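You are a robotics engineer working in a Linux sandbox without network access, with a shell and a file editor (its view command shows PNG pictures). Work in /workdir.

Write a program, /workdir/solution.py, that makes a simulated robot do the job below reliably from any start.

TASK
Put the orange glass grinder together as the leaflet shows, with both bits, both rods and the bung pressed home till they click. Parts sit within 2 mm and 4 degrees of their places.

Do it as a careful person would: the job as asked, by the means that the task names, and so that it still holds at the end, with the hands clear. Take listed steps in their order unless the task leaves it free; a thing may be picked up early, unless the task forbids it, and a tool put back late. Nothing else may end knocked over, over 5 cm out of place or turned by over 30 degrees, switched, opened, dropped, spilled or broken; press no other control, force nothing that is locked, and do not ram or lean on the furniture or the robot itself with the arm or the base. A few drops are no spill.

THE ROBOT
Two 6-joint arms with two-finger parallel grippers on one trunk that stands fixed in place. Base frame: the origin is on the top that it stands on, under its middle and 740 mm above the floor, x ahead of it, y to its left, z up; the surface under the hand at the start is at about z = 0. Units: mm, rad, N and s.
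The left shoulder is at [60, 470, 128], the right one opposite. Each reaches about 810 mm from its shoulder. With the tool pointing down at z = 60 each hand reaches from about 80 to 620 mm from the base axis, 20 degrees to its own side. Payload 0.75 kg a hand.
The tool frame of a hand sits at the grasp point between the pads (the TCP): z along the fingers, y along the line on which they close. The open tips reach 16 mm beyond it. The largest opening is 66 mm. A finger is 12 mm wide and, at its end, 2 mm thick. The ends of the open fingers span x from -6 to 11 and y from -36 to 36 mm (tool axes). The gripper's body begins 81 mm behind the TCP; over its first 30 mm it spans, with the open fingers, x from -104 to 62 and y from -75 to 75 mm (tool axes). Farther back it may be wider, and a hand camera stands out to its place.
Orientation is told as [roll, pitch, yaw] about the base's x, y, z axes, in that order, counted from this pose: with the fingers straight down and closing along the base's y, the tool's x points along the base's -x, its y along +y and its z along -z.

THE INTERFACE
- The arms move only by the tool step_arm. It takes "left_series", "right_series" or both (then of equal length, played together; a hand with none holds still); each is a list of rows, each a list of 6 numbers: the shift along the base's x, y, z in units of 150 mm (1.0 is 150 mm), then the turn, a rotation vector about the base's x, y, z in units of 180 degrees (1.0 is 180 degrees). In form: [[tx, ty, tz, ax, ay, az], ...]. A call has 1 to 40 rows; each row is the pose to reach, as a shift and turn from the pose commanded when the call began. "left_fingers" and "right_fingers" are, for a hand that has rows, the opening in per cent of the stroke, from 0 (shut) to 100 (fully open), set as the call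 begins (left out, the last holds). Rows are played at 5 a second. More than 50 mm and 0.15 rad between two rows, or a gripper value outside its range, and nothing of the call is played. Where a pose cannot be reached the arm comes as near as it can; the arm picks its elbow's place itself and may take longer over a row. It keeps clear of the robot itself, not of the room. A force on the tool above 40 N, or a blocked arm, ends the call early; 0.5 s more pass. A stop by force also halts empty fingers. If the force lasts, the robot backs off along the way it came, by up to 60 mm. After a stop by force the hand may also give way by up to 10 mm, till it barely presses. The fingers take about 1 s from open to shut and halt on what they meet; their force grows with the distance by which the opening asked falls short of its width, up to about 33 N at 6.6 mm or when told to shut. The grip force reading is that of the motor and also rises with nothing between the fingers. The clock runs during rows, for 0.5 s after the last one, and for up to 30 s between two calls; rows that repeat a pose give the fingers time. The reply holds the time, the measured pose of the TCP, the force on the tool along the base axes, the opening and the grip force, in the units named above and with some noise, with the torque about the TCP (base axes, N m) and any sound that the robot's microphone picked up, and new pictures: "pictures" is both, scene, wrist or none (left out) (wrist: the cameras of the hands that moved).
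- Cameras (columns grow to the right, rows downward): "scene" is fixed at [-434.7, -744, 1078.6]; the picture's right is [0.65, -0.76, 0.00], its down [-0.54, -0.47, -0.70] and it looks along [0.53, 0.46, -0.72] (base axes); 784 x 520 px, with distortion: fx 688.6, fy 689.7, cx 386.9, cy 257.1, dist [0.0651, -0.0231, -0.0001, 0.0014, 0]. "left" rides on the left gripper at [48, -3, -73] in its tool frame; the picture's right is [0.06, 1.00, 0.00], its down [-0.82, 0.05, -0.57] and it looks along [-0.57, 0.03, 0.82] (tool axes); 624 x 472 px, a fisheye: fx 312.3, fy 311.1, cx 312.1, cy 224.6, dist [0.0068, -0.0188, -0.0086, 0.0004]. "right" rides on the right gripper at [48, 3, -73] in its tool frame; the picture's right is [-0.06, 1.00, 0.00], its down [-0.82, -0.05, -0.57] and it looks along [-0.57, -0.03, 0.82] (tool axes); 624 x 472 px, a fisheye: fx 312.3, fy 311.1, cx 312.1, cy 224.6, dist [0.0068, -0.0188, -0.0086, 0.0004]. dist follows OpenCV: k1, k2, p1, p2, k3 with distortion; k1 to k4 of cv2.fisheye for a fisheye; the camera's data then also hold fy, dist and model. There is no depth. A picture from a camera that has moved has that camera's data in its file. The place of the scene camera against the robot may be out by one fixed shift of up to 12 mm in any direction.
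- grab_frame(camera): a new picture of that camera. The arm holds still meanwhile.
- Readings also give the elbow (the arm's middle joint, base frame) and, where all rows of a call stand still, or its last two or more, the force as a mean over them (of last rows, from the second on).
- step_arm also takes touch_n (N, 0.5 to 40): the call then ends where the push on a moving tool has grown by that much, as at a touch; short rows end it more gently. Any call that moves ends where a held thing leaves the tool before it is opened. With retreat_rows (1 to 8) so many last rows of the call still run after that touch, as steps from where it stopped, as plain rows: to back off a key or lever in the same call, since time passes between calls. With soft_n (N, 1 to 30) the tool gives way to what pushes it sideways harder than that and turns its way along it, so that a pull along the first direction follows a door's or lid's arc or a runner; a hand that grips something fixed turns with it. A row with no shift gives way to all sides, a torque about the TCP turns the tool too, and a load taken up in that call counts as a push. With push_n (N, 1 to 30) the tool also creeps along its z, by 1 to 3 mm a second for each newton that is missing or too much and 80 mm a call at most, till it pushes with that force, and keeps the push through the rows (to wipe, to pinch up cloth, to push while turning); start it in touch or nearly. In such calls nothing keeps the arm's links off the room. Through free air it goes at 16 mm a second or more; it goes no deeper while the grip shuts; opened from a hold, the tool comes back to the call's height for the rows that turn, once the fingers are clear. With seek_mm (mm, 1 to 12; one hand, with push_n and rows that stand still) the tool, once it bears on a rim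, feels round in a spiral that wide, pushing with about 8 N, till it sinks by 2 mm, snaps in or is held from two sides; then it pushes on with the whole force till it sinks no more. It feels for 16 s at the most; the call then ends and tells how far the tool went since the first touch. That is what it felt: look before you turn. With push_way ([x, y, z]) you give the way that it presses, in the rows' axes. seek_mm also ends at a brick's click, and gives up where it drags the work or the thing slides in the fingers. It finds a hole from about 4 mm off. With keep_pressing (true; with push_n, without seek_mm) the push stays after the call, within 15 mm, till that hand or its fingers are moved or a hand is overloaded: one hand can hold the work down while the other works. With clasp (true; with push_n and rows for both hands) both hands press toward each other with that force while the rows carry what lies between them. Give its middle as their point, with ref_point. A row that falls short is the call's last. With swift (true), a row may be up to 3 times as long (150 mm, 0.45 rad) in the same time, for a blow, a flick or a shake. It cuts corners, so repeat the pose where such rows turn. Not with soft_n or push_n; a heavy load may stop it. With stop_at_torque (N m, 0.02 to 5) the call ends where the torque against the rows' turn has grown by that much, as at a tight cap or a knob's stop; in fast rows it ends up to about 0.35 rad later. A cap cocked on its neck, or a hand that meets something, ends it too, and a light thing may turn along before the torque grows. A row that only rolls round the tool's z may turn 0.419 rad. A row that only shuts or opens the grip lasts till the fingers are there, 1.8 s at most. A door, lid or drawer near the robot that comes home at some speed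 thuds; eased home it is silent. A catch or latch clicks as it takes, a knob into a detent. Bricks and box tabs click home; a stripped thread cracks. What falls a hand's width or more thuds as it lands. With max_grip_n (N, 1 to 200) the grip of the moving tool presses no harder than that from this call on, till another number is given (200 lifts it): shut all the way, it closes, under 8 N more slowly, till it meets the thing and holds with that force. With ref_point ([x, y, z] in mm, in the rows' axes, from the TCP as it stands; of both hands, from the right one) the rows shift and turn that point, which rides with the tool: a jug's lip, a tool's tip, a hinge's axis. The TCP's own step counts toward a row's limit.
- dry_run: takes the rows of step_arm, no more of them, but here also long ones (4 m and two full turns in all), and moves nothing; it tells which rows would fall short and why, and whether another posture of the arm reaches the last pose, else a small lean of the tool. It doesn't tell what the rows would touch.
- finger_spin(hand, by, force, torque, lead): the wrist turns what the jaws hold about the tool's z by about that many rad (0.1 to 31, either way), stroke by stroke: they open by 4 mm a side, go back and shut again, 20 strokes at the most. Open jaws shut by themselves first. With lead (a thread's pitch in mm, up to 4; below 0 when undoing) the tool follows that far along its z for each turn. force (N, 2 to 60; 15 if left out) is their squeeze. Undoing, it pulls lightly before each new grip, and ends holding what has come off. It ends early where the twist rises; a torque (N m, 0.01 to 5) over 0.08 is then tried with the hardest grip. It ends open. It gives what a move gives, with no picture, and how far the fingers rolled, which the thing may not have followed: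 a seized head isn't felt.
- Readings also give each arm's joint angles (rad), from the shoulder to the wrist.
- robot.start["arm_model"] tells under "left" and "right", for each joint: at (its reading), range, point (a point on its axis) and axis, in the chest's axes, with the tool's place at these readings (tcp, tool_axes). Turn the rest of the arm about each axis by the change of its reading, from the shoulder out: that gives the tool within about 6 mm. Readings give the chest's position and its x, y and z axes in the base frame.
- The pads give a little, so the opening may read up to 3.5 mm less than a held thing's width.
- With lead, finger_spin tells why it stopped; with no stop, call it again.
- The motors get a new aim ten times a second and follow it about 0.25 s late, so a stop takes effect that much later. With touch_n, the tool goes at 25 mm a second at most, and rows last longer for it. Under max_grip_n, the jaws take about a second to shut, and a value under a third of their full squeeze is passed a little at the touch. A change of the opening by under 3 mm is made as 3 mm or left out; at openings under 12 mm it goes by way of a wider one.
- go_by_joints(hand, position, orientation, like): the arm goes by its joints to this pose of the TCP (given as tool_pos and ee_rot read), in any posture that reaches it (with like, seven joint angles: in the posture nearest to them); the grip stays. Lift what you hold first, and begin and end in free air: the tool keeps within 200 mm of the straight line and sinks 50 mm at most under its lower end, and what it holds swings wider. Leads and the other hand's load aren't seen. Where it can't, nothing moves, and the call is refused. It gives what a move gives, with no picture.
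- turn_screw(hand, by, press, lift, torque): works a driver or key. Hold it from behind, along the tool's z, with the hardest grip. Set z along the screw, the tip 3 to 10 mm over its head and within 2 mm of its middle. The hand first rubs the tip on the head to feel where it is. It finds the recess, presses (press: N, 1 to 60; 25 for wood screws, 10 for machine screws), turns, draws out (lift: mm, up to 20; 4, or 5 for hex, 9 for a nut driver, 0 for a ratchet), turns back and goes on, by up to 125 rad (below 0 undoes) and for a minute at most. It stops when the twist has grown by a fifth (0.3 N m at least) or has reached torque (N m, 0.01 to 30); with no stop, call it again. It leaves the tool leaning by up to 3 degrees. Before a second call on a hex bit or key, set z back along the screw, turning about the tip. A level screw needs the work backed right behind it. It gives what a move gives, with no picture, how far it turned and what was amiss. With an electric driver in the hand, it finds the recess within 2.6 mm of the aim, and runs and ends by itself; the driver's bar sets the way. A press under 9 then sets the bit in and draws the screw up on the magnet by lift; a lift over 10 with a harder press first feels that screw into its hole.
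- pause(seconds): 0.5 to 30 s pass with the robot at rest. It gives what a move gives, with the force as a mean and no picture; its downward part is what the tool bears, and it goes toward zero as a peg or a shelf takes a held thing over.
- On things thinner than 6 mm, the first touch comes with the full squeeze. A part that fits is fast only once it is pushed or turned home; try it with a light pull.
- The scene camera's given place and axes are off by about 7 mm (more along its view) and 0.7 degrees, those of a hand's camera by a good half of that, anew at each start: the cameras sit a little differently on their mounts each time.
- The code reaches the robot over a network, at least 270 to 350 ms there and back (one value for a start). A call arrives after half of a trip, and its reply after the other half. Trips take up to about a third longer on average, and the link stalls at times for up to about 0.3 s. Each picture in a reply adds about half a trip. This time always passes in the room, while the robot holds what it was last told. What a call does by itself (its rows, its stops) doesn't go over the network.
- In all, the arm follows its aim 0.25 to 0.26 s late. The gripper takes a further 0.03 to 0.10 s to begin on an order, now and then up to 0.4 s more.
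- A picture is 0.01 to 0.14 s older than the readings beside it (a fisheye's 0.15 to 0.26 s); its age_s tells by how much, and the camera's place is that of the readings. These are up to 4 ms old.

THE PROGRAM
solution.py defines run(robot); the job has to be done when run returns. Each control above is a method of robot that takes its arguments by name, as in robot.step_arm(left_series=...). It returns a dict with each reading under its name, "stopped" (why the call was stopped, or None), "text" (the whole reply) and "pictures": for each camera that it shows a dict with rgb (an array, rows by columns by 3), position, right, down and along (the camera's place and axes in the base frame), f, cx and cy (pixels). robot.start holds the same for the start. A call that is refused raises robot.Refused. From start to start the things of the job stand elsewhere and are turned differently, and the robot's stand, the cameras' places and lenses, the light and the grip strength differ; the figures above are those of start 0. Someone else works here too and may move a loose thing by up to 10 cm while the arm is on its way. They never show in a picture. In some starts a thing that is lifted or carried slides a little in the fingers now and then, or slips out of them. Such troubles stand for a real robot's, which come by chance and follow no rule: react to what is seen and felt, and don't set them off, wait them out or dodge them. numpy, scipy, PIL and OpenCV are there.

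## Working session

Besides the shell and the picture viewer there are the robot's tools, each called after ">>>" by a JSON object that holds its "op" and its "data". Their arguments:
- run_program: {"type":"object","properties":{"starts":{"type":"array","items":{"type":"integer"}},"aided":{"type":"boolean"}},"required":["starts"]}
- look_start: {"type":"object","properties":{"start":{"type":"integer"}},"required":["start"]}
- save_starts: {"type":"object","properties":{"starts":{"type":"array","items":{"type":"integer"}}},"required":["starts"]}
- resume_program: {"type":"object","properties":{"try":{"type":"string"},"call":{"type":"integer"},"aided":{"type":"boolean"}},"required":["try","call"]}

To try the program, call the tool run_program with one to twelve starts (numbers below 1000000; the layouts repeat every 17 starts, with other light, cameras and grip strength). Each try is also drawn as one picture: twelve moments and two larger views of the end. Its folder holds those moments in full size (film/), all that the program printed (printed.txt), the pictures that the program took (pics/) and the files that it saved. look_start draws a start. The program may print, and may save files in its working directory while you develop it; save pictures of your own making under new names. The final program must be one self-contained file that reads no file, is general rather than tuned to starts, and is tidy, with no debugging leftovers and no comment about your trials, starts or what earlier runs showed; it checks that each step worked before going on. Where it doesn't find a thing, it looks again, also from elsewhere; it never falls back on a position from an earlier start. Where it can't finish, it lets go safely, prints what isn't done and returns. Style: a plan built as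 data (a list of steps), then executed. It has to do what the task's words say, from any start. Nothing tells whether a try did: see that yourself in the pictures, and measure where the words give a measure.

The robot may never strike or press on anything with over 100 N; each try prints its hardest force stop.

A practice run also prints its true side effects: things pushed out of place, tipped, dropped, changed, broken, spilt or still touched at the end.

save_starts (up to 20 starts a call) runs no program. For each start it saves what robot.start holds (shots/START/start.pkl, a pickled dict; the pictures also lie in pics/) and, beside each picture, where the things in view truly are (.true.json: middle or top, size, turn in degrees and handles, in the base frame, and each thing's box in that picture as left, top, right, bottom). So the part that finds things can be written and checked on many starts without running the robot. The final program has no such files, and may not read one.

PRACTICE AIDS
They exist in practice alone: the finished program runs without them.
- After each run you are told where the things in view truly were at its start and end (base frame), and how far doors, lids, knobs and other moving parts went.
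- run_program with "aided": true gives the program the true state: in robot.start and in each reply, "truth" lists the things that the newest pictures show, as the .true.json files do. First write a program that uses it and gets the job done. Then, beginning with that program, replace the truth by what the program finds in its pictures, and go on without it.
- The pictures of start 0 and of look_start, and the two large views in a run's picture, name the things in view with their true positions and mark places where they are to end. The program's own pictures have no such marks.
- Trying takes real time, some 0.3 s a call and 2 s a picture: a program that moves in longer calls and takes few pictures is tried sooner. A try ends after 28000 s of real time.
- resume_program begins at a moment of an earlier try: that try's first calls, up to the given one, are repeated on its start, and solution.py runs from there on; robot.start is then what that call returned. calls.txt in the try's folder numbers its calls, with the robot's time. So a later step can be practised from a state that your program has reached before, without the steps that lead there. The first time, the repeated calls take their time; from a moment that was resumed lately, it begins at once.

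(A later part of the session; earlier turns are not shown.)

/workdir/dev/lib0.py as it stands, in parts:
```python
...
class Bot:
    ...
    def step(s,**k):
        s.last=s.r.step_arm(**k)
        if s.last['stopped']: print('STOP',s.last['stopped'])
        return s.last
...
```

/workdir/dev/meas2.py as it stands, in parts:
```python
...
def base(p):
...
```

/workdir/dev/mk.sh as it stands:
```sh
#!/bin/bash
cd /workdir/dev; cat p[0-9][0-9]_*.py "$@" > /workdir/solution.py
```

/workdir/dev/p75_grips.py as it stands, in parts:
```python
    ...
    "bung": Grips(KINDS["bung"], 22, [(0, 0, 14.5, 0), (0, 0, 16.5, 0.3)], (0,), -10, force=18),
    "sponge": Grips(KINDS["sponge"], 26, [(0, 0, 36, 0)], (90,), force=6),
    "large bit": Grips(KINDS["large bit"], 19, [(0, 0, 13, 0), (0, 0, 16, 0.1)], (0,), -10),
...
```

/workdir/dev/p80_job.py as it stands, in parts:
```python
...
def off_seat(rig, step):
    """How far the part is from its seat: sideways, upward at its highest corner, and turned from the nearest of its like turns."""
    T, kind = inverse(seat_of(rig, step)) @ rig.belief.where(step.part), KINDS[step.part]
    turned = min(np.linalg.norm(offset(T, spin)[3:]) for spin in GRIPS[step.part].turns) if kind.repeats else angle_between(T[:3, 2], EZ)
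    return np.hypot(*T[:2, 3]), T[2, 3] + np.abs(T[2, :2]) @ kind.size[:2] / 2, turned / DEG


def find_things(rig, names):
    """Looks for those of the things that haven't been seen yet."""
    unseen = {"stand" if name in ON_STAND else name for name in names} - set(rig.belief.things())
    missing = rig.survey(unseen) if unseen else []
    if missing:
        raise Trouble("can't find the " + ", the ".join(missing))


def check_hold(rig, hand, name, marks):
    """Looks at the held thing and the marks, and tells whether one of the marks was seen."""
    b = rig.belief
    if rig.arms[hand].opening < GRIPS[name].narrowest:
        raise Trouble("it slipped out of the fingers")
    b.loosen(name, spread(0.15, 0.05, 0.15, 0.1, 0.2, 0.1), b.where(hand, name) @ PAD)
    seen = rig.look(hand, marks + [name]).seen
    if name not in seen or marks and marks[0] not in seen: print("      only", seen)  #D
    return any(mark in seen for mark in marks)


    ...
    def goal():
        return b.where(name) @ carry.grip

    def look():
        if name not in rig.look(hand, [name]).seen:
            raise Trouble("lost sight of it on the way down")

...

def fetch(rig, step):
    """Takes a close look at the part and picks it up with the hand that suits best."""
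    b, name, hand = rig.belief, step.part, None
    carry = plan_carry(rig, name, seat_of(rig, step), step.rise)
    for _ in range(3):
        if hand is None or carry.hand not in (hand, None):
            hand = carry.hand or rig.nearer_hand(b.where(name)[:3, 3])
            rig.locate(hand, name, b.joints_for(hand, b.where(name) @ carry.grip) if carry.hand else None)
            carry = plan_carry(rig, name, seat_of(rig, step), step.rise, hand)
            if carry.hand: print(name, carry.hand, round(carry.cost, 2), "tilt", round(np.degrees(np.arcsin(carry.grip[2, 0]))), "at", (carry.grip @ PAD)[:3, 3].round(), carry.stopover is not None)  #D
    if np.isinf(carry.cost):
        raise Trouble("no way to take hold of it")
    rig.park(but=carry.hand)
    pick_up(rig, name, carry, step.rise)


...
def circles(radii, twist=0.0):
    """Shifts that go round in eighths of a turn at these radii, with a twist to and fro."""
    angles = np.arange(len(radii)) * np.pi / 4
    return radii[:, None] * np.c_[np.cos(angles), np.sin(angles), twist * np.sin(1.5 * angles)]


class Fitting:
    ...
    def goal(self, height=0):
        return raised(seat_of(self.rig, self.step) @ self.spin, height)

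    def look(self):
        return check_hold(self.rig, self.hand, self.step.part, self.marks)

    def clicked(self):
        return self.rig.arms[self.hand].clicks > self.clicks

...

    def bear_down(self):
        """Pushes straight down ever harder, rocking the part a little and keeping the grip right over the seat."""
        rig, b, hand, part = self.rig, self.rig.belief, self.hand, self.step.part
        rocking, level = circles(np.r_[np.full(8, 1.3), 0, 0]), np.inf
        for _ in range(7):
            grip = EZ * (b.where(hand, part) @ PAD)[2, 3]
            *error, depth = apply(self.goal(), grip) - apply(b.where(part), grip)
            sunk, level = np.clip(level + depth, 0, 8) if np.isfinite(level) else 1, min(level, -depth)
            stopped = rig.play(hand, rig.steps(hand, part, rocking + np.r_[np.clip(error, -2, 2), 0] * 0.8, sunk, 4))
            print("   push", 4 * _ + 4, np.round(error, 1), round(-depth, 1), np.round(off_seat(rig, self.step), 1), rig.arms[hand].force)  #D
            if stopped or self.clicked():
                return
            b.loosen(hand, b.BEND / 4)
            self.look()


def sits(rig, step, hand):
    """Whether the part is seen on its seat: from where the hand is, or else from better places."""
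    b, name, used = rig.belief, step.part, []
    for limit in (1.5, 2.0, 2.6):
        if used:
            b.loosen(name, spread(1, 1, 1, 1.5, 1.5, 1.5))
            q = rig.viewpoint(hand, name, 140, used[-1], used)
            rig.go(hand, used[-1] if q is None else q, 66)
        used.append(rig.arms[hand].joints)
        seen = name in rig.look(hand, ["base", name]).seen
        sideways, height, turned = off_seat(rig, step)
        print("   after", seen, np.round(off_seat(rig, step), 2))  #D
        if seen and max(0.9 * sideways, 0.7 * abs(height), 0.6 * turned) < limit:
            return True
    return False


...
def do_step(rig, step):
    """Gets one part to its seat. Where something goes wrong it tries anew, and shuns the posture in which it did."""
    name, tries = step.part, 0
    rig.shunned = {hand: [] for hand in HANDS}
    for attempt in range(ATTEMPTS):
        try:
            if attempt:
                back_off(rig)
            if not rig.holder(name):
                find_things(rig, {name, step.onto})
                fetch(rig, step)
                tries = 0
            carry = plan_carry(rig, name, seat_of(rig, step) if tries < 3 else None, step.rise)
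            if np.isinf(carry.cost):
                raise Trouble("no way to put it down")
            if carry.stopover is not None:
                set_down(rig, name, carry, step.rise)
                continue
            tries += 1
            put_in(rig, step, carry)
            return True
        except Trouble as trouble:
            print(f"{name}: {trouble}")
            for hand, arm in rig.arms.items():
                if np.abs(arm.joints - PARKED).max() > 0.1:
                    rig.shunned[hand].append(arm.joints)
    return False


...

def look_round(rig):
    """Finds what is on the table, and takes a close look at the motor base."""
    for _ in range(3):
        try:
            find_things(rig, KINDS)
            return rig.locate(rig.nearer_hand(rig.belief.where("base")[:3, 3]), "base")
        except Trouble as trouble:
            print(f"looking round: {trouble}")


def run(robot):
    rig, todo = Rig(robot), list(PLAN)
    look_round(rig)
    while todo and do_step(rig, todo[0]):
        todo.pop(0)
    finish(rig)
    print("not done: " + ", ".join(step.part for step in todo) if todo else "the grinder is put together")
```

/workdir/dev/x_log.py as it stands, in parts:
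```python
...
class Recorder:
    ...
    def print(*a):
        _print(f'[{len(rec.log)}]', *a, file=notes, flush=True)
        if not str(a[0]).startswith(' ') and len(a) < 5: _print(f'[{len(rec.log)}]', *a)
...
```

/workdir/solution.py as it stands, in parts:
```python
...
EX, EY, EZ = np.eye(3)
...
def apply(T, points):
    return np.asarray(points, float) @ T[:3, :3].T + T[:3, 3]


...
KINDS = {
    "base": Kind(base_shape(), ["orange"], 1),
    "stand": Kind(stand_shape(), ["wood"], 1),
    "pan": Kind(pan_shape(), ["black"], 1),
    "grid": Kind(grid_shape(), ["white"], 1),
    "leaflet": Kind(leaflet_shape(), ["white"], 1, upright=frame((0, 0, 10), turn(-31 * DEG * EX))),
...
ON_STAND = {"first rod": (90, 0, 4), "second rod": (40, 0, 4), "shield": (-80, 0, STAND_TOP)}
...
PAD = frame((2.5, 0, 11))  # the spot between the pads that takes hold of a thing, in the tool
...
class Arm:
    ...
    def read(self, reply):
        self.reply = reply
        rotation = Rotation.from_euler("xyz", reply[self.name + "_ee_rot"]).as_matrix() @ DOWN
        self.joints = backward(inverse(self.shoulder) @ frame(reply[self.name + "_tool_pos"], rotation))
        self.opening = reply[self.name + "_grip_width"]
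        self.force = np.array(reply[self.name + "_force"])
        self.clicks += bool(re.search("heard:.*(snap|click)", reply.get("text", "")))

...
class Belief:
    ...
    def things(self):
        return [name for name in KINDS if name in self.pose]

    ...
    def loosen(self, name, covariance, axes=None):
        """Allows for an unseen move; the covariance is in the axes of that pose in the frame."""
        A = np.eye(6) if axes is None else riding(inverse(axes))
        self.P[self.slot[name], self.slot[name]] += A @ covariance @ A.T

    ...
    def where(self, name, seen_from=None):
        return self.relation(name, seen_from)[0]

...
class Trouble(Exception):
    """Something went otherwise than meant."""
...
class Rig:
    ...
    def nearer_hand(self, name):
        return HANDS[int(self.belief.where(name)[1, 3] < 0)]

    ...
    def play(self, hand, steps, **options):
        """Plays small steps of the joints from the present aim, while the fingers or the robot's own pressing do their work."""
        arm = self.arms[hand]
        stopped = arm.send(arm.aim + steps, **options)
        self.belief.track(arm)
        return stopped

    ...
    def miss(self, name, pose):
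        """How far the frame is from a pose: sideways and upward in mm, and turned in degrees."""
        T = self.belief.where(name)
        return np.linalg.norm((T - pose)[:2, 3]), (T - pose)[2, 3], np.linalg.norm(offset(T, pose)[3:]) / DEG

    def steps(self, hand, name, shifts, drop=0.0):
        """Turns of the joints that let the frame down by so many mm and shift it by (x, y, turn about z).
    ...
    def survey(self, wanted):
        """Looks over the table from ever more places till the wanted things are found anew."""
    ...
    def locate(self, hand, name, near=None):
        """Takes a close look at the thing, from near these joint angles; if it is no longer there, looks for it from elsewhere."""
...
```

```bash
cd /workdir/dev && cat > ed.py <<'EOF'
def sub(f,a,b):
    s=open(f).read(); assert s.count(a)==1,(f,a,s.count(a)); open(f,'w').write(s.replace(a,b))
def between(f,a,b,new):
    s=open(f).read(); i=s.index(a); j=s.index(b,i+1) if b else len(s); open(f,'w').write(s[:i]+new+s[j:])
EOF
python3 - <<'EOF'
from ed import *
between('p80_job.py','    def bear_down(','def sits(','''    def bear_down(self):
        """Pushes straight down ever harder, rocking the part a little and keeping the grip right over the seat."""
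        rig, b, hand, part = self.rig, self.rig.belief, self.hand, self.step.part
        rocking, lowest = circles(np.r_[np.full(8, 1.3), 0, 0]), rig.miss(part, self.goal())[1] + 1
        for _ in range(7):
            grip, height = EZ * (b.where(hand, part) @ PAD)[2, 3], rig.miss(part, self.goal())[1]
            error = np.clip(apply(self.goal(), grip) - apply(b.where(part), grip), -2, 2) * (1, 1, 0)
            stopped = rig.play(hand, rig.steps(hand, part, rocking + 0.8 * error, np.clip(lowest - height, 0, 8), push=4))
            print("   push", 4 * _ + 4, np.round(error[:2], 1), round(height, 1), "->", np.round(off_seat(rig, self.step), 1), rig.arms[hand].force)  #D
            if stopped or self.clicked():
                return
            lowest = min(lowest, height)
            b.loosen(hand, b.BEND / 4)
            self.look()


''')
between('p80_job.py','def find_things(','def check_hold(','''def search_for(rig, names):
    """Looks for those of the things that haven't been seen yet, and tells which are still missing."""
    unseen = {"stand" if name in ON_STAND else name for name in names} - set(rig.belief.things())
    return rig.survey(unseen) if unseen else []


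''')
sub('p80_job.py','''                find_things(rig, {name, step.onto})
                fetch(rig, step)
''','''                fetch(rig, step)
''')
sub('p80_job.py','''    b, name, hand = rig.belief, step.part, None
''','''    b, name, hand = rig.belief, step.part, None
    for missing in search_for(rig, (name, step.onto)):
        raise Trouble(f"can't find the {missing}")
''')
between('p80_job.py','def look_round(','def run(','''def look_round(rig):
    """Finds what is on the table, and takes a close look at the motor base."""
    for _ in range(3):
        try:
            missing = search_for(rig, KINDS)
            if "base" not in missing:
                rig.locate(rig.nearer_hand(rig.belief.where("base")[:3, 3]), "base")
            if not missing:
                return
        except Trouble as trouble:
            print(f"looking round: {trouble}")


''')
sub('p75_grips.py','(90,), force=6)','(90,), force=10)')
EOF
./mk.sh x_log.py && python3 -m pyflakes /workdir/solution.py 2>/dev/null | head; python3 --version
```

```text
Python 3.13.15
```

>>> {"op": "run_program", "data": {"starts": [4,9,10,13,14,16], "aided": true}}

```text
start 4: the program ran to its end; ended at 1120 s after 585 calls; force stops 0; side effects: none; picture: runs/024_start4/film.png
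truly, at the start (base frame, mm): grinder motor base middle [315.0, -50.0, 63.0], turned -90.0 degrees; grinder water pan middle [148.0, 245.0, 13.0], turned 124.0 degrees; grinder work grid middle [56.0, -153.0, 12.0], turned 39.0 degrees; wick sponge middle [305.0, -191.0, 23.0], turned -154.0 degrees; splash shield middle [499.0, 311.0, 69.0], turned -75.0 degrees; large grinding bit middle [437.0, -308.0, 11.0], turned 71.0 degrees; small grinding bit middle [234.0, -249.0, 15.0], turned -123.0 degrees; filler bung middle [229.0, 74.0, 10.0], turned -65.0 degrees; shield rod middle [529.0, 195.0, 42.0], turned -75.0 degrees; shield rod middle [541.0, 146.0, 42.0], turned -75.0 degrees; grinder leaflet middle [597.0, -214.0, 133.0], turned -93.0 degrees; draining stand middle [519.0, 233.0, 16.0], turned -75.0 degrees
truly, at the end (base frame, mm): grinder motor base middle [315.0, -50.0, 63.0], turned -90.0 degrees; grinder water pan middle [300.0, -50.0, 85.0], turned -89.0 degrees; grinder work grid middle [300.0, -50.0, 103.0], turned -89.0 degrees; wick sponge middle [337.0, -49.0, 99.0], turned 91.0 degrees; splash shield middle [393.0, -50.0, 133.0], turned -90.0 degrees; large grinding bit middle [320.0, -50.0, 105.0], turned 22.0 degrees; small grinding bit middle [321.0, -50.0, 131.0], turned 169.0 degrees; filler bung middle [260.0, -87.0, 101.0], turned -99.0 degrees; shield rod middle [393.0, 10.0, 96.0], turned -150.0 degrees; shield rod middle [393.0, -110.0, 96.0], turned 173.0 degrees
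[114] pan: it didn't go in
[585] the grinder is put together

start 9: the program ran to its end; ended at 1112 s after 584 calls; force stops 2, the hardest at 44 N; side effects: none; picture: runs/024_start9/film.png
truly, at the start (base frame, mm): grinder motor base middle [343.0, -50.0, 63.0], turned -83.0 degrees; grinder water pan middle [229.0, 180.0, 13.0], turned -39.0 degrees; grinder work grid middle [281.0, -254.0, 12.0], turned -76.0 degrees; wick sponge middle [472.0, -182.0, 23.0], turned 41.0 degrees; splash shield middle [432.0, 352.0, 69.0], turned -92.0 degrees; large grinding bit middle [226.0, -361.0, 11.0], turned -9.0 degrees; small grinding bit middle [119.0, -243.0, 15.0], turned -85.0 degrees; filler bung middle [368.0, 389.0, 10.0], turned -51.0 degrees; shield rod middle [428.0, 232.0, 42.0], turned -92.0 degrees; shield rod middle [426.0, 182.0, 42.0], turned -92.0 degrees; draining stand middle [429.0, 272.0, 16.0], turned -92.0 degrees; grinder leaflet middle [654.0, -215.0, 133.0], turned -90.0 degrees
truly, at the end (base frame, mm): grinder motor base middle [343.0, -50.0, 63.0], turned -83.0 degrees; grinder water pan middle [328.0, -52.0, 85.0], turned -82.0 degrees; grinder work grid middle [329.0, -52.0, 103.0], turned -82.0 degrees; wick sponge middle [366.0, -46.0, 99.0], turned 98.0 degrees; splash shield middle [420.0, -40.0, 133.0], turned -83.0 degrees; large grinding bit middle [348.0, -49.0, 105.0], turned 32.0 degrees; small grinding bit middle [348.0, -49.0, 131.0], turned -92.0 degrees; filler bung middle [295.0, -94.0, 101.0], turned -136.0 degrees; shield rod middle [413.0, 19.0, 96.0], turned -159.0 degrees; shield rod middle [428.0, -100.0, 96.0], turned 140.0 degrees; draining stand middle [428.0, 273.0, 16.0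], turned -92.0 degrees
[462] second rod: it went askew
[584] the grinder is put together

start 10: the program ran to its end; ended at 1969 s after 1024 calls; force stops 6, the hardest at 43 N; side effects: none; picture: runs/024_start10/film.png
truly, at the start (base frame, mm): grinder motor base middle [260.0, -42.0, 63.0], turned -20.0 degrees; grinder water pan middle [160.0, 191.0, 13.0], turned 35.0 degrees; grinder work grid middle [214.0, -266.0, 12.0], turned 16.0 degrees; wick sponge middle [70.0, -316.0, 23.0], turned -84.0 degrees; splash shield middle [394.0, 350.0, 69.0], turned -100.0 degrees; large grinding bit middle [304.0, -456.0, 11.0], turned 119.0 degrees; small grinding bit middle [359.0, -269.0, 15.0], turned 83.0 degrees; filler bung middle [469.0, 298.0, 10.0], turned 17.0 degrees; shield rod middle [372.0, 232.0, 42.0], turned -100.0 degrees; shield rod middle [364.0, 182.0, 42.0], turned -100.0 degrees; draining stand middle [380.0, 271.0, 16.0], turned -100.0 degrees; grinder leaflet middle [608.0, -200.0, 133.0], turned -83.0 degrees
truly, at the end (base frame, mm): grinder motor base middle [256.0, -35.0, 63.0], turned -16.0 degrees; grinder water pan middle [252.0, -51.0, 85.0], turned -16.0 degrees; grinder work grid middle [252.0, -50.0, 103.0], turned -16.0 degrees; wick sponge middle [262.0, -15.0, 99.0], turned 164.0 degrees; splash shield middle [393.0, 351.0, 69.0], turned -101.0 degrees; large grinding bit middle [257.0, -31.0, 105.0], turned -126.0 degrees; small grinding bit middle [257.0, -30.0, 132.0], turned 116.0 degrees; filler bung middle [275.0, -98.0, 101.0], turned -139.0 degrees; shield rod middle [198.0, 164.0, 38.0], turned -164.0 degrees; shield rod middle [335.0, 23.0, 96.0], turned -126.0 degrees; draining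 stand middle [377.0, 273.0, 16.0], turned -101.0 degrees
[112] pan: it didn't go in
[177] pan: it didn't go in
[245] pan: it didn't go in
[347] pan: it didn't go in
[420] pan: it didn't go in
[875] first rod: it didn't go in
[879] first rod: stopped in row 9 (left hand): the held thing left the tool; the commanded pose is now the measured one
[921] first rod: stopped in row 3 (left hand): the force on the tool passed its limit at 40 N (the readings are from after the stop); the commanded pose is now the measured one
[929] first rod: stopped in row 7 (left hand): the force on the tool passed its limit at 40 N (the readings are from after the stop); the commanded pose is now the measured one
[937] first rod: stopped in row 5 (left hand): the force on the tool passed its limit at 43 N (the readings are from after the stop); the commanded pose is now the measured one
[984] first rod: stopped in row 6 (right hand): the force on the tool passed its limit at 40 N (the readings are from after the stop); the commanded pose is now the measured one
[993] first rod: stopped in row 4 (right hand): the force on the tool passed its limit at 41 N (the readings are from after the stop); the commanded pose is now the measured one
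[1002] first rod: stopped in row 7 (right hand): the force on the tool passed its limit at 40 N (the readings are from after the stop); the commanded pose is now the measured one
[1024] not done: first rod, second rod, shield

start 13: the program ran to its end; ended at 1124 s after 568 calls; force stops 0; side effects: none; picture: runs/024_start13/film.png
truly, at the start (base frame, mm): grinder motor base middle [177.0, 54.0, 63.0], turned -85.0 degrees; grinder water pan middle [-28.0, 287.0, 13.0], turned -95.0 degrees; grinder work grid middle [226.0, -200.0, 12.0], turned -133.0 degrees; wick sponge middle [48.0, -170.0, 23.0], turned -157.0 degrees; splash shield middle [285.0, 459.0, 69.0], turned -87.0 degrees; large grinding bit middle [269.0, -374.0, 11.0], turned 51.0 degrees; small grinding bit middle [-7.0, -254.0, 15.0], turned 35.0 degrees; filler bung middle [218.0, 232.0, 10.0], turned 175.0 degrees; shield rod middle [291.0, 339.0, 42.0], turned -87.0 degrees; shield rod middle [294.0, 289.0, 42.0], turned -87.0 degrees; draining stand middle [289.0, 379.0, 16.0], turned -87.0 degrees
truly, at the end (base frame, mm): grinder motor base middle [177.0, 54.0, 63.0], turned -85.0 degrees; grinder water pan middle [163.0, 52.0, 85.0], turned -84.0 degrees; grinder work grid middle [162.0, 52.0, 103.0], turned -84.0 degrees; wick sponge middle [199.0, 56.0, 99.0], turned 96.0 degrees; splash shield middle [255.0, 60.0, 133.0], turned -85.0 degrees; large grinding bit middle [182.0, 54.0, 105.0], turned 73.0 degrees; small grinding bit middle [183.0, 54.0, 131.0], turned -3.0 degrees; filler bung middle [126.0, 13.0, 101.0], turned 38.0 degrees; shield rod middle [250.0, 121.0, 96.0], turned -167.0 degrees; shield rod middle [260.0, 1.0, 96.0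], turned -162.0 degrees; draining stand middle [285.0, 381.0, 16.0], turned -87.0 degrees
[568] the grinder is put together

start 14: the program ran to its end; ended at 454 s after 194 calls; force stops 0; side effects: none; picture: runs/024_start14/film.png
truly, at the start (base frame, mm): grinder motor base middle [282.0, 36.0, 63.0], turned -100.0 degrees; grinder water pan middle [99.0, 258.0, 13.0], turned 132.0 degrees; grinder work grid middle [255.0, -193.0, 12.0], turned -78.0 degrees; wick sponge middle [420.0, -314.0, 23.0], turned -176.0 degrees; splash shield middle [351.0, 408.0, 69.0], turned -92.0 degrees; large grinding bit middle [42.0, -126.0, 11.0], turned -40.0 degrees; small grinding bit middle [336.0, -371.0, 15.0], turned -47.0 degrees; filler bung middle [429.0, 410.0, 10.0], turned 86.0 degrees; shield rod middle [347.0, 288.0, 42.0], turned -92.0 degrees; shield rod middle [345.0, 238.0, 42.0], turned -92.0 degrees; draining stand middle [348.0, 328.0, 16.0], turned -92.0 degrees; grinder leaflet middle [558.0, -28.0, 133.0], turned -88.0 degrees
truly, at the end (base frame, mm): grinder motor base middle [282.0, 36.0, 63.0], turned -100.0 degrees; grinder water pan middle [268.0, 39.0, 85.0], turned -99.0 degrees; grinder work grid middle [268.0, 39.0, 103.0], turned -99.0 degrees; wick sponge middle [420.0, -314.0, 23.0], turned -176.0 degrees; splash shield middle [351.0, 408.0, 69.0], turned -92.0 degrees; large grinding bit middle [42.0, -126.0, 11.0], turned -40.0 degrees; small grinding bit middle [336.0, -371.0, 15.0], turned -47.0 degrees; filler bung middle [409.0, 331.0, 11.0], turned 166.0 degrees; shield rod middle [347.0, 288.0, 42.0], turned -92.0 degrees; shield rod middle [345.0, 238.0, 42.0], turned -92.0 degrees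; draining stand middle [348.0, 328.0, 16.0], turned -92.0 degrees
[161] bung: lost sight of it on the way down
[172] bung: lost sight of it on the way down
[179] bung: lost sight of it on the way down
[181] bung: no way to take hold of it
[183] bung: no way to take hold of it
[185] bung: no way to take hold of it
[187] bung: no way to take hold of it
[189] bung: no way to take hold of it
[191] bung: no way to take hold of it
[193] bung: no way to take hold of it
[194] not done: bung, sponge, large bit, small bit, first rod, second rod, shield

start 16: the program ran to its end; ended at 1249 s after 614 calls; force stops 0; side effects: none; picture: runs/024_start16/film.png
truly, at the start (base frame, mm): grinder motor base middle [210.0, -46.0, 63.0], turned -86.0 degrees; grinder water pan middle [68.0, 167.0, 13.0], turned 51.0 degrees; grinder work grid middle [361.0, -231.0, 12.0], turned 97.0 degrees; wick sponge middle [171.0, -342.0, 23.0], turned 57.0 degrees; splash shield middle [311.0, 338.0, 69.0], turned -83.0 degrees; large grinding bit middle [116.0, -202.0, 11.0], turned 89.0 degrees; small grinding bit middle [112.0, -329.0, 15.0], turned 137.0 degrees; filler bung middle [394.0, 41.0, 10.0], turned 101.0 degrees; shield rod middle [327.0, 219.0, 42.0], turned -83.0 degrees; shield rod middle [333.0, 169.0, 42.0], turned -83.0 degrees; grinder leaflet middle [547.0, -155.0, 133.0], turned -89.0 degrees; draining stand middle [322.0, 258.0, 16.0], turned -83.0 degrees
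truly, at the end (base frame, mm): grinder motor base middle [210.0, -46.0, 63.0], turned -86.0 degrees; grinder water pan middle [196.0, -46.0, 85.0], turned -86.0 degrees; grinder work grid middle [196.0, -46.0, 103.0], turned -86.0 degrees; wick sponge middle [234.0, -43.0, 99.0], turned -86.0 degrees; splash shield middle [288.0, -40.0, 133.0], turned -86.0 degrees; large grinding bit middle [215.0, -45.0, 105.0], turned 71.0 degrees; small grinding bit middle [216.0, -45.0, 132.0], turned -95.0 degrees; filler bung middle [159.0, -84.0, 102.0], turned 116.0 degrees; shield rod middle [284.0, 20.0, 96.0], turned -131.0 degrees; shield rod middle [292.0, -100.0, 96.0], turned -164.0 degrees; draining stand middle [320.0, 262.0, 16.0], turned -83.0 degrees
[137] grid: lost sight of it on the way down
[614] the grinder is put together
```

```bash
cd /workdir/runs && for d in 024_*; do echo "== $d"; awk '/^\[[0-9]+\] (pan|grid|sponge|shield) (left|right)/{on=0} /^\[[0-9]+\] (bung|large|small|first|second)/{on=1} on&&/tilt|felt|seek|push|: /' $d/notes.txt | tr -s ' ' | cut -c1-120; done | head -300
```

```text
== 024_start10
[529] bung left 0.23 tilt -22 at [ 0. 0. 16.] False
[563] felt [ 1. 14.6 1.1] [ 4.7 -10.6 2.4] seen [ 0.7 13.4 0.9] 
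[563] seek 3
[566] felt [4.1 3.2 2.1] [ 1.1 -2.4 3.3] seen [0.3 5.7 6.9] 
[567] push 4 [-0.5 1.6] 3.9 -> [0.6 6.1 6.8] [ 1.6 -4.5 5.5]
[569] push 8 [-0.5 1.4] 4.4 -> [1.5 6. 7.5] [ 1.7 -5.9 12.3]
[571] push 12 [-0.5 1.5] 4.3 -> [1.5 6.1 8. ] [-1.7 1.7 11. ]
[573] push 16 [-0.5 1.6] 3.8 -> [3.1 1.6 8.8] [ 2. -9.5 18.4]
[574] felt [3.1 1.6 8.8] [ 2. -9.5 18.4] seen [3.1 1.8 8.8] CLICK
[681] large bit right -0.23 tilt -15 at [ 0. 0. 13.] False
[725] felt [0.1 7.9 0.9] [ 0.8 -1.7 11.1] seen [0.3 7.5 0.3] 
[726] push 4 [0.2 0.2] 7.5 -> [0.3 7.6 0.4] [-2. -3.4 -1.9]
[728] push 8 [0.2 0.2] 7.5 -> [0.6 6.8 0.5] [ 1.7 3. 10.6]
[730] push 12 [0.2 0.3] 6.8 -> [0.5 6.6 0.8] [ 0.8 2.9 12.6]
[732] push 16 [0.2 0.3] 6.5 -> [0.6 5.9 0.9] [-0.3 -3.9 10.2]
[734] push 20 [0.3 0.3] 5.8 -> [ 1.1 -1.3 1.4] [-0.2 -0.2 10.8]
[735] felt [ 1.1 -1.3 1.4] [-0.2 -0.2 10.8] seen [ 1.2 -1.2 1.4] CLICK
[739] small bit right -0.09 tilt -7 at [ 0. 0. 10.] False
[775] felt [0.4 7.3 0.2] [ 1.9 4.6 11.7] seen [1.2 8.8 3.6] 
[775] seek 3
[777] felt [0.1 1.4 2.1] [3.2 4. 6.6] seen [0.1 1.4 2.1] CLICK
[782] first rod left -0.29 tilt -15 at [ 0. 0. 33.] False
[827] felt [0.8 2.2 0.4] [ 2.2 -3.2 13.6] seen [0.3 2.9 1.2] 
[828] push 4 [-0.6 0.4] 2.7 -> [0.3 2.8 1.1] [ 4.5 -8.6 9.7]
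[830] push 8 [-0.6 0.4] 2.6 -> [0.6 2.7 1.5] [ 0.6 -1.1 8.6]
[832] push 12 [-0.5 0.2] 2.2 -> [1.1 2.3 1.7] [ 6.1 -8.2 15.9]
[834] push 16 [-0. -0.3] 1.3 -> [1.3 0.4 1.2] [-3.3 5.5 12. ]
[836] push 20 [ 0.1 -0.3] 0.9 -> [0.6 0.1 0.7] [ 4.3 -7.9 25.6]
[838] push 24 [ 0. -0.3] 0.6 -> [0.5 0.5 0.3] [ 1. 0.1 25.3]
[840] push 28 [ 0. -0.3] 0.7 -> [0.3 0.8 0.1] [-3. 5. 27.]
[843] felt [0.2 0.9 0.3] [-3. 5. 27.] seen [0.1 1.1 0.5] 
[844] push 4 [ 0.1 -0.4] 1.0 -> [0.1 1.1 0.5] [ 3.5 -7.1 7. ]
[846] push 8 [ 0.2 -0.4] 1.0 -> [0. 1.1 0.8] [ 2.7 -6.6 9.2]
[848] push 12 [ 0.2 -0.5] 1.0 -> [0.1 1.2 0.9] [-5.4 5.9 7.7]
[850] push 16 [ 0.2 -0.5] 1.1 -> [0.1 1.3 0.9] [ 3.5 -6.9 19. ]
[852] push 20 [ 0.3 -0.6] 1.1 -> [0.2 1.2 0.9] [-2.6 2. 19. ]
[854] push 24 [ 0.2 -0.5] 1.1 -> [0.1 1.3 0.9] [-0.9 0.9 26.2]
[856] push 28 [ 0.2 -0.5] 1.1 -> [0.2 1.1 0.8] [-1.5 2.9 27.6]
[859] felt [0.1 1.3 0.9] [-1.5 2.9 27.6] seen [0.1 1.3 0.9] 
[860] push 4 [ 0.2 -0.5] 1.1 -> [0.2 1.3 0.9] [ 2.4 -5.4 7.5]
[862] push 8 [ 0.2 -0.5] 1.1 -> [0.1 1.3 1. ] [ 2.9 -5. 9.9]
[864] push 12 [ 0.2 -0.6] 1.1 -> [0.2 1.3 0.9] [-0.4 0.2 12.1]
[866] push 16 [ 0.2 -0.5] 1.1 -> [0.1 1.3 1. ] [ 0.8 -3. 20.4]
[868] push 20 [ 0.2 -0.6] 1.0 -> [0.1 1.2 0.9] [-2. 2. 20.6]
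[870] push 24 [ 0.2 -0.6] 1.1 -> [0.2 1.2 1. ] [ 1.8 -4.4 31. ]
[872] push 28 [ 0.2 -0.5] 1.0 -> [0.1 1.2 0.9] [-5.4 7.7 29.9]
[875] felt [0.2 1.1 0.9] [-5.4 7.7 29.9] seen [0.2 1.1 0.9] 
[875] first rod: it didn't go in
[879] first rod: stopped in row 9 (left hand): the held thing left the tool; the commanded pose is now the measured one
[893] first rod left 1.58 tilt -15 at [ 0. 0. 48.] False
[921] first rod: stopped in row 3 (left hand): the force on the tool passed its limit at 40 N (the readings are from aft
[929] first rod: stopped in row 7 (left hand): the force on the tool passed its limit at 40 N (the readings are from aft
[937] first rod: stopped in row 5 (left hand): the force on the tool passed its limit at 43 N (the readings are from aft
[956] first rod right -0.28 tilt -15 at [ 0. 0. 33.] False
[984] first rod: stopped in row 6 (right hand): the force on the tool passed its limit at 40 N (the readings are from af
[993] first rod: stopped in row 4 (right hand): the force on the tool passed its limit at 41 N (the readings are from af
[1002] first rod: stopped in row 7 (right hand): the force on the tool passed its limit at 40 N (the readings are from a
[1024] not done: first rod, second rod, shield
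== 024_start13
[189] bung left 0.48 tilt -30 at [ 0. 0. 16.] False
[226] felt [1. 5.6 0.9] [ 2.6 -3.1 9.5] seen [0.1 5.6 0.9] 
[226] seek 3
[228] felt [2.8 0.3 2. ] [-2.1 3.9 0.3] seen [2.8 0.4 1.8] CLICK
[292] large bit right -0.03 tilt -15 at [ 0. 0. 13.] False
[342] felt [0.3 8.6 1.9] [ 3.4 11.5 10.2] seen [0.4 8.9 1.9] 
[343] push 4 [0.3 0.1] 8.4 -> [0.4 8.7 2. ] [ 0.3 -6.7 -3. ]
[345] push 8 [0.3 0.1] 8.3 -> [0.3 8.7 1.9] [0.1 1.8 8.9]
[347] push 12 [0.3 0.1] 8.3 -> [0.3 8.2 1.7] [-0.1 -6.4 6.8]
[349] push 16 [0.2 0.1] 7.8 -> [0.3 6.5 1.6] [ 1.7 3.7 14.6]
[351] push 20 [0.3 0.2] 6.2 -> [0.4 0.3 1.2] [ 1.1 -3.9 13.7]
[352] felt [0.4 0.3 1.2] [ 1.1 -3.9 13.7] seen [0.6 0.6 1.2] CLICK
[356] small bit right 0.09 tilt -15 at [ 0. 0. 10.] False
[400] felt [ 1. 10.9 1.7] [1.7 7.7 1.3] seen [ 0.6 11.2 1.5] 
[400] seek 3
[403] felt [0.1 5.8 4.1] [1.7 8.3 6.1] seen [0.3 6.2 4. ] 
[404] push 4 [0.4 0.6] 5.6 -> [0.3 6.3 4.1] [-1.4 -5.5 -1.4]
[406] push 8 [0.6 0.7] 5.9 -> [0.4 6.5 3.9] [ 0.9 7.6 12.4]
[408] push 12 [0.7 0.7] 6.0 -> [0.5 6.1 3.8] [-1.8 -9.3 6. ]
[410] push 16 [0.7 0.6] 5.7 -> [0.8 2.6 3.3] [ 0.2 1. 12.1]
[411] felt [0.8 2.6 3.3] [ 0.2 1. 12.1] seen [1.1 2.8 3.3] CLICK
[416] first rod left -0.26 tilt -15 at [ 0. 0. 33.] False
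[460] felt [0.7 2.8 3. ] [ 1.1 -0.7 10.6] seen [0.5 2.7 3.2] 
[461] push 4 [-0.4 1.3] 2.3 -> [0.8 2.8 3.2] [ 2.6 -4.7 4.6]
[463] push 8 [-0.3 0.9] 2.4 -> [1.2 2.4 3.1] [ 3.6 -6.3 9.3]
[465] push 12 [-0. 0.3] 2.3 -> [1.7 2.4 2.8] [ 4.1 -8.4 16. ]
[467] push 16 [ 0.1 -0.1] 2.2 -> [2. 1.5 2.4] [-1.9 3.4 13.1]
[468] felt [2. 1.5 2.4] [-1.9 3.4 13.1] seen [2.1 1.8 2.4] CLICK
[472] second rod left -0.26 tilt -15 at [ 0. 0. 33.] False
[505] felt [ 2.5 13.5 0.4] [ 2.9 -3.4 15.8] seen [ 0.5 14.5 3.2] 
[505] seek 3
[507] felt [0.8 0.6 1.3] [ 0.2 -0.2 1.5] seen [1. 0.6 1.5] CLICK
== 024_start14
[159] bung left 0.27 tilt -22 at [ 0. 0. 16.] False
[161] bung: lost sight of it on the way down
[166] bung left 0.27 tilt -7 at [ 0. 0. 15.] False
[172] bung: lost sight of it on the way down
[176] bung left 5.93 tilt -60 at [ 0. 0. 16.] False
[179] bung: lost sight of it on the way down
[181] bung: no way to take hold of it
[183] bung: no way to take hold of it
[185] bung: no way to take hold of it
[187] bung: no way to take hold of it
[189] bung: no way to take hold of it
[191] bung: no way to take hold of it
[193] bung: no way to take hold of it
[194] not done: bung, sponge, large bit, small bit, first rod, second rod, shield
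== 024_start16
[202] bung right 0.02 tilt -15 at [ 0. 0. 16.] False
[239] felt [1.2 5.4 0.3] [-0.5 0.7 10.5] seen [0.4 5.6 0.3] 
[239] seek 3
[242] felt [4.4 1.4 2.2] [ 0.4 -1.5 1.9] seen [3.5 1.1 2. ] 
[243] push 4 [-0.7 -2. ] 0.6 -> [2.7 1. 1.9] [-0.2 -1.7 1.9]
[245] push 8 [-0.7 -2. ] 0.7 -> [1.2 1.1 1.8] [ 0.9 5.1 10.4]
[247] push 12 [-0.5 -2. ] 1.9 -> [ 1.4 4.6 11.1] [ 1.2 5.8 11.5]
[248] felt [ 1.4 4.6 11.1] [ 1.2 5.8 11.5] seen [ 1.4 4.6 11.1] CLICK
[323] large bit right -0.19 tilt -15 at [ 0. 0. 13.] False
[369] felt [0.2 7.5 0. ] [-2.6 0.4 13.3] seen [0.3 7.2 0.1] 
[370] push 4 [ 0.3 -0. ] 7.2 -> [0.2 7.2 0.1] [1.9 5.2 7.9]
[372] push 8 [ 0.3 -0. ] 7.2 -> [0.3 7. 0.1] [ 2. -1. 6.3]
[374] push 12 [0.3 0. ] 7.1 -> [0.3 7. 0.1] [-0.4 3.8 12.8]
[376] push 16 [0.2 0. ] 6.9 -> [0.2 6.1 0.1] [ 0.5 5.1 17.7]
[378] push 20 [0.2 0. ] 6.1 -> [0.3 0.6 0.1] [ 2.3 5.6 15.8]
[379] felt [0.3 0.6 0.1] [ 2.3 5.6 15.8] seen [0.3 0.7 0.1] CLICK
[384] small bit right 0.55 tilt 7 at [ 0. 0. 10.] False
[421] felt [0.3 7.4 0. ] [-0.4 0.7 12.5] seen [0.4 7.8 0.1] 
[421] seek 3
[424] felt [1.2 3.8 1.2] [ 0.3 0.8 -1.1] seen [0.3 4.2 4.3] 
[425] push 4 [-0.8 0.2] 3.5 -> [0.3 4.2 4.2] [2.1 3.8 5.4]
[427] push 8 [-0.7 0.3] 3.4 -> [0.3 3.3 4.2] [-0.1 -2. 0.8]
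[428] felt [0.3 3.3 4.2] [-0.1 -2. 0.8] seen [0.3 3.3 4.2] CLICK
[434] first rod left -0.25 tilt -22 at [ 0. 0. 33.] False
[474] felt [ 0.1 13.5 1. ] [ 6.5 -10.2 4.5] seen [ 0.2 13.4 1.2] 
[474] seek 3
[477] felt [3.1 1.9 3.1] [-2.1 4.9 0.9] seen [0.3 2.5 2.9] 
[478] push 4 [-0.1 1.8] 2.0 -> [0.2 2.4 2.9] [ 3.7 -5.7 4.4]
[480] push 8 [0.1 1.4] 1.7 -> [1.8 1.9 3.1] [ 0.7 -1.2 7.1]
[482] push 12 [ 0.5 -0.5] 1.8 -> [1.8 2.1 2.5] [ 1.8 -1.7 13.2]
[484] push 16 [ 0.4 -0.3] 1.5 -> [0.4 0.8 0.4] [-3.8 6.5 10. ]
[485] felt [0.4 0.8 0.4] [-3.8 6.5 10. ] seen [0.1 1. 0.4] CLICK
[489] second rod left -0.26 tilt -15 at [ 0. 0. 33.] False
[537] felt [0.9 2. 0.4] [-1.1 3.4 11.2] seen [0.6 2.1 0.2] 
[538] push 4 [-0.5 0.1] 2.0 -> [0.4 2.1 0.2] [ 1.2 -3.7 3.8]
[540] push 8 [-0.4 -0. ] 1.9 -> [0.4 1.8 0.1] [ 0.5 -1. 8.2]
[542] push 12 [-0.2 -0.2] 1.8 -> [0.2 0.8 0.1] [-1.5 1.9 9.5]
[543] felt [0.2 0.8 0.1] [-1.5 1.9 9.5] seen [0.3 0.8 0.1] CLICK
== 024_start4
[237] bung left 0.33 tilt -15 at [ 0. 0. 16.] False
[240] bung left 0.03 tilt -15 at [ 0. 0. 16.] False
[281] felt [0.7 5.9 1. ] [-0.4 1.4 -0.3] seen [0.1 6.4 0.8] 
[281] seek 3
[283] felt [3.8 0.7 3.8] [ 3.3 -7.9 3.2] seen [3.5 0.7 3.7] CLICK
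[334] large bit right -0.24 tilt -15 at [ 0. 0. 13.] False
[375] felt [0.2 6.5 0.3] [ 0.5 4. 15.8] seen [0.4 6.5 0.4] 
[376] push 4 [0.4 0. ] 6.4 -> [0.4 6.6 0.5] [2. 3.4 4.6]
[378] push 8 [0.3 0. ] 6.4 -> [0.3 6.3 0.6] [2.1 4.3 8.1]
[380] push 12 [0.3 0. ] 6.2 -> [0.3 6.3 0.7] [-3.5 -5.8 8.3]
[382] push 16 [0.3 0.1] 6.1 -> [0.3 5.9 0.5] [ 0.8 4.3 17.6]
[384] push 20 [0.2 0. ] 5.8 -> [0.3 0.5 0.3] [ 0.8 3.1 14.9]
[385] felt [0.3 0.5 0.3] [ 0.8 3.1 14.9] seen [0.3 0.5 0.3] CLICK
[389] small bit right -0.04 tilt -7 at [ 0. 0. 10.] False
[423] felt [0.4 7.3 0.2] [ 2.3 4.9 12.5] seen [0.4 7.9 0.5] 
[423] seek 3
[425] felt [0.6 1.4 0.4] [5. 9.1 9. ] seen [0.5 1.5 0.4] CLICK
[430] first rod left 0.1 tilt -38 at [ 0. 0. 33.] False
[468] felt [ 1. 22.1 1.1] [ 1.4 -3.6 -2.3] seen [ 0.9 21.9 1. ] 
[468] seek 3
[471] felt [1.4 2.5 3.2] [-3.6 3.2 0.5] seen [1.2 2.4 2.8] 
[472] push 4 [ 0.2 -0.3] 1.8 -> [1.4 2.3 2.8] [-5. 6.5 1.9]
[474] push 8 [ 0.3 -0.1] 1.7 -> [1.1 2. 2.4] [-0.5 -0.3 9.1]
[476] push 12 [ 0.1 -0.2] 1.5 -> [0.9 0.9 2.2] [-4.9 6.1 9.3]
[477] felt [0.9 0.9 2.2] [-4.9 6.1 9.3] seen [1. 1. 2.1] CLICK
[481] second rod left -0.26 tilt -15 at [ 0. 0. 33.] False
[519] felt [0.5 2.1 0.1] [ 0.4 -2.5 9.8] seen [0.7 2.6 0.2] 
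[520] push 4 [ 0.2 -0.6] 2.5 -> [0.3 2.4 0.1] [-3.6 3.9 1.3]
[522] push 8 [-0.1 -0.2] 2.5 -> [0.2 2.4 0.2] [-1.4 1.5 7.7]
[524] push 12 [-0.2 -0.3] 2.4 -> [0.2 2.3 0.3] [-3.9 4.8 10.4]
[526] push 16 [-0.1 -0.2] 2.3 -> [0.7 1.2 0.1] [ 0.7 -2. 19.1]
[527] felt [0.7 1.2 0.1] [ 0.7 -2. 19.1] seen [0.7 1.5 0. ] CLICK
== 024_start9
[168] bung left 0.33 tilt -22 at [ 0. 0. 16.] False
[201] felt [1.2 4.5 0.3] [ 4.5 -12.6 11.8] seen [0.6 5.3 0.2] 
[201] seek 3
[203] felt [5.1 1. 2.8] [-3.6 8.9 -2.1] seen [4.8 1.2 2.7] CLICK
[256] large bit right -0.19 tilt -15 at [ 0. 0. 13.] False
[300] felt [0.2 6.3 0.4] [ 0.4 1.2 15.9] seen [0.4 6.5 0.2] 
[301] push 4 [0.4 0.1] 6.5 -> [0.4 6.6 0.2] [-3.3 -6.3 -2. ]
[303] push 8 [0.3 0.1] 6.5 -> [0.3 6.5 0.3] [-1.8 -4.5 5.1]
[305] push 12 [0.3 0.1] 6.4 -> [0.2 6.2 0.2] [-2.6 -3.3 8.9]
[307] push 16 [0.3 0. ] 6.2 -> [0.2 3.8 0.3] [ 3.8 3.5 12.4]
[309] push 20 [0.2 0. ] 3.4 -> [0.4 0.2 0.2] [ 0.6 -2.6 13.6]
[310] felt [0.4 0.2 0.2] [ 0.6 -2.6 13.6] seen [0.4 0.4 0.2] CLICK
[314] small bit right -0.02 tilt -7 at [ 0. 0. 10.] False
[357] felt [0.6 8.5 1.7] [4.9 7. 8.1] seen [0.3 8.8 1.3] 
[357] seek 3
[359] felt [ 0.3 -0.5 2.5] [4.7 6.3 3.2] seen [ 0.3 -0.4 2.5] CLICK
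[364] first rod left 0.45 tilt -45 at [ 0. 0. 48.] False
[402] felt [ 1.9 13.6 0.3] [ 2.6 -3.3 8.1] seen [ 1.1 13.2 0.4] 
[402] seek 3
[405] felt [1.5 1.7 1.1] [ 5.8 -5.9 4.7] seen [1. 2.5 2.1] 
[406] push 4 [-0.1 0.7] 2.1 -> [1.5 2.4 2.1] [ 1.8 -3.8 4.5]
[408] push 8 [0.2 0.2] 2.0 -> [1.5 2. 1.6] [ 9.6 -10.9 11.6]
[410] push 12 [ 0.1 -0. ] 1.8 -> [1.5 1.4 1.5] [-5.5 5.5 8. ]
[411] felt [1.5 1.4 1.5] [-5.5 5.5 8. ] seen [1.5 1.3 1.5] CLICK
[415] second rod left -0.27 tilt -15 at [ 0. 0. 33.] False
[459] felt [ 2.2 15.5 2.2] [ 4.9 -7.9 3.2] seen [ 2.3 15.5 2.3] 
[459] seek 3
[462] felt [ 5.6 11.6 5.4] [ 8.5 -8.3 15.8] seen [ 5.5 11.5 5.4] 
[462] second rod: it went askew
[485] felt [ 0.1 13. 1. ] [ 10.3 -12.9 6.4] seen [ 0.5 13.1 1.2] 
[485] seek 3
[488] felt [ 0.6 12.8 3. ] [ 4.7 -4. 18.9] seen [ 0.4 12.9 3.1] 
[488] seek 4
[491] felt [1.2 9.1 5.2] [-0.9 -0.9 -1.1] seen [0.6 9. 5.8] 
[492] push 4 [ 1.7 -2. ] 7.9 -> [0.6 9.1 5.8] [ 1.1 -1.2 6.8]
[494] push 8 [ 1.7 -2. ] 8.1 -> [0.7 9.2 6.1] [ 0.1 -1.6 12.8]
[496] push 12 [ 1.5 -2. ] 8.0 -> [0.8 9. 6.1] [-9.3 8.7 10.4]
[498] push 16 [ 1.3 -2. ] 7.8 -> [0.7 8.8 6.1] [-7.7 8.3 17.4]
[500] push 20 [ 1.4 -2. ] 7.6 -> [0.9 8.6 6.5] [-15.4 17. 18. ]
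[502] push 24 [ 1.3 -2. ] 7.3 -> [1.1 8.2 6.6] [-13.4 14.1 25.7]
[504] push 28 [ 1.2 -2. ] 6.8 -> [1. 7.6 6.4] [ 0.4 -1.1 0.3]
[506] felt [1. 7.6 6.4] [ 0.4 -1.1 0.3] seen [1. 9. 9.1] 
[506] seek 5
[509] felt [ 1.3 9.5 11.6] [-21.4 19.2 12.7] seen [0.6 9.7 9.1] 
[510] push 4 [ 1.7 -2. ] 8.0 -> [0.4 9.6 9.3] [ 3.5 -7.2 10.3]
[512] push 8 [ 1.9 -2. ] 7.8 -> [0.6 9.6 9.7] [-2.8 2.4 9.4]
[514] push 12 [ 1.9 -2. ] 7.8 -> [0.6 9.3 9.4] [-4. 1.9 15.7]
[516] push 16 [ 1.9 -2. ] 7.6 -> [0.7 9.1 9.3] [-6.1 4.1 21.3]
[518] push 20 [ 1.8 -2. ] 7.2 -> [1.1 8.1 9.1] [-5.1 3. 27.7]
[520] push 24 [ 1.6 -2. ] 6.4 -> [1.1 6.7 8.7] [-15.3 16.1 24.6]
[522] push 28 [ 1.6 -2. ] 5.3 -> [2.5 4.1 8.1] [-3.9 4.5 -1.3]
[523] felt [2.5 4.1 8.1] [-3.9 4.5 -1.3] seen [2.4 4.2 8.1] CLICK
```

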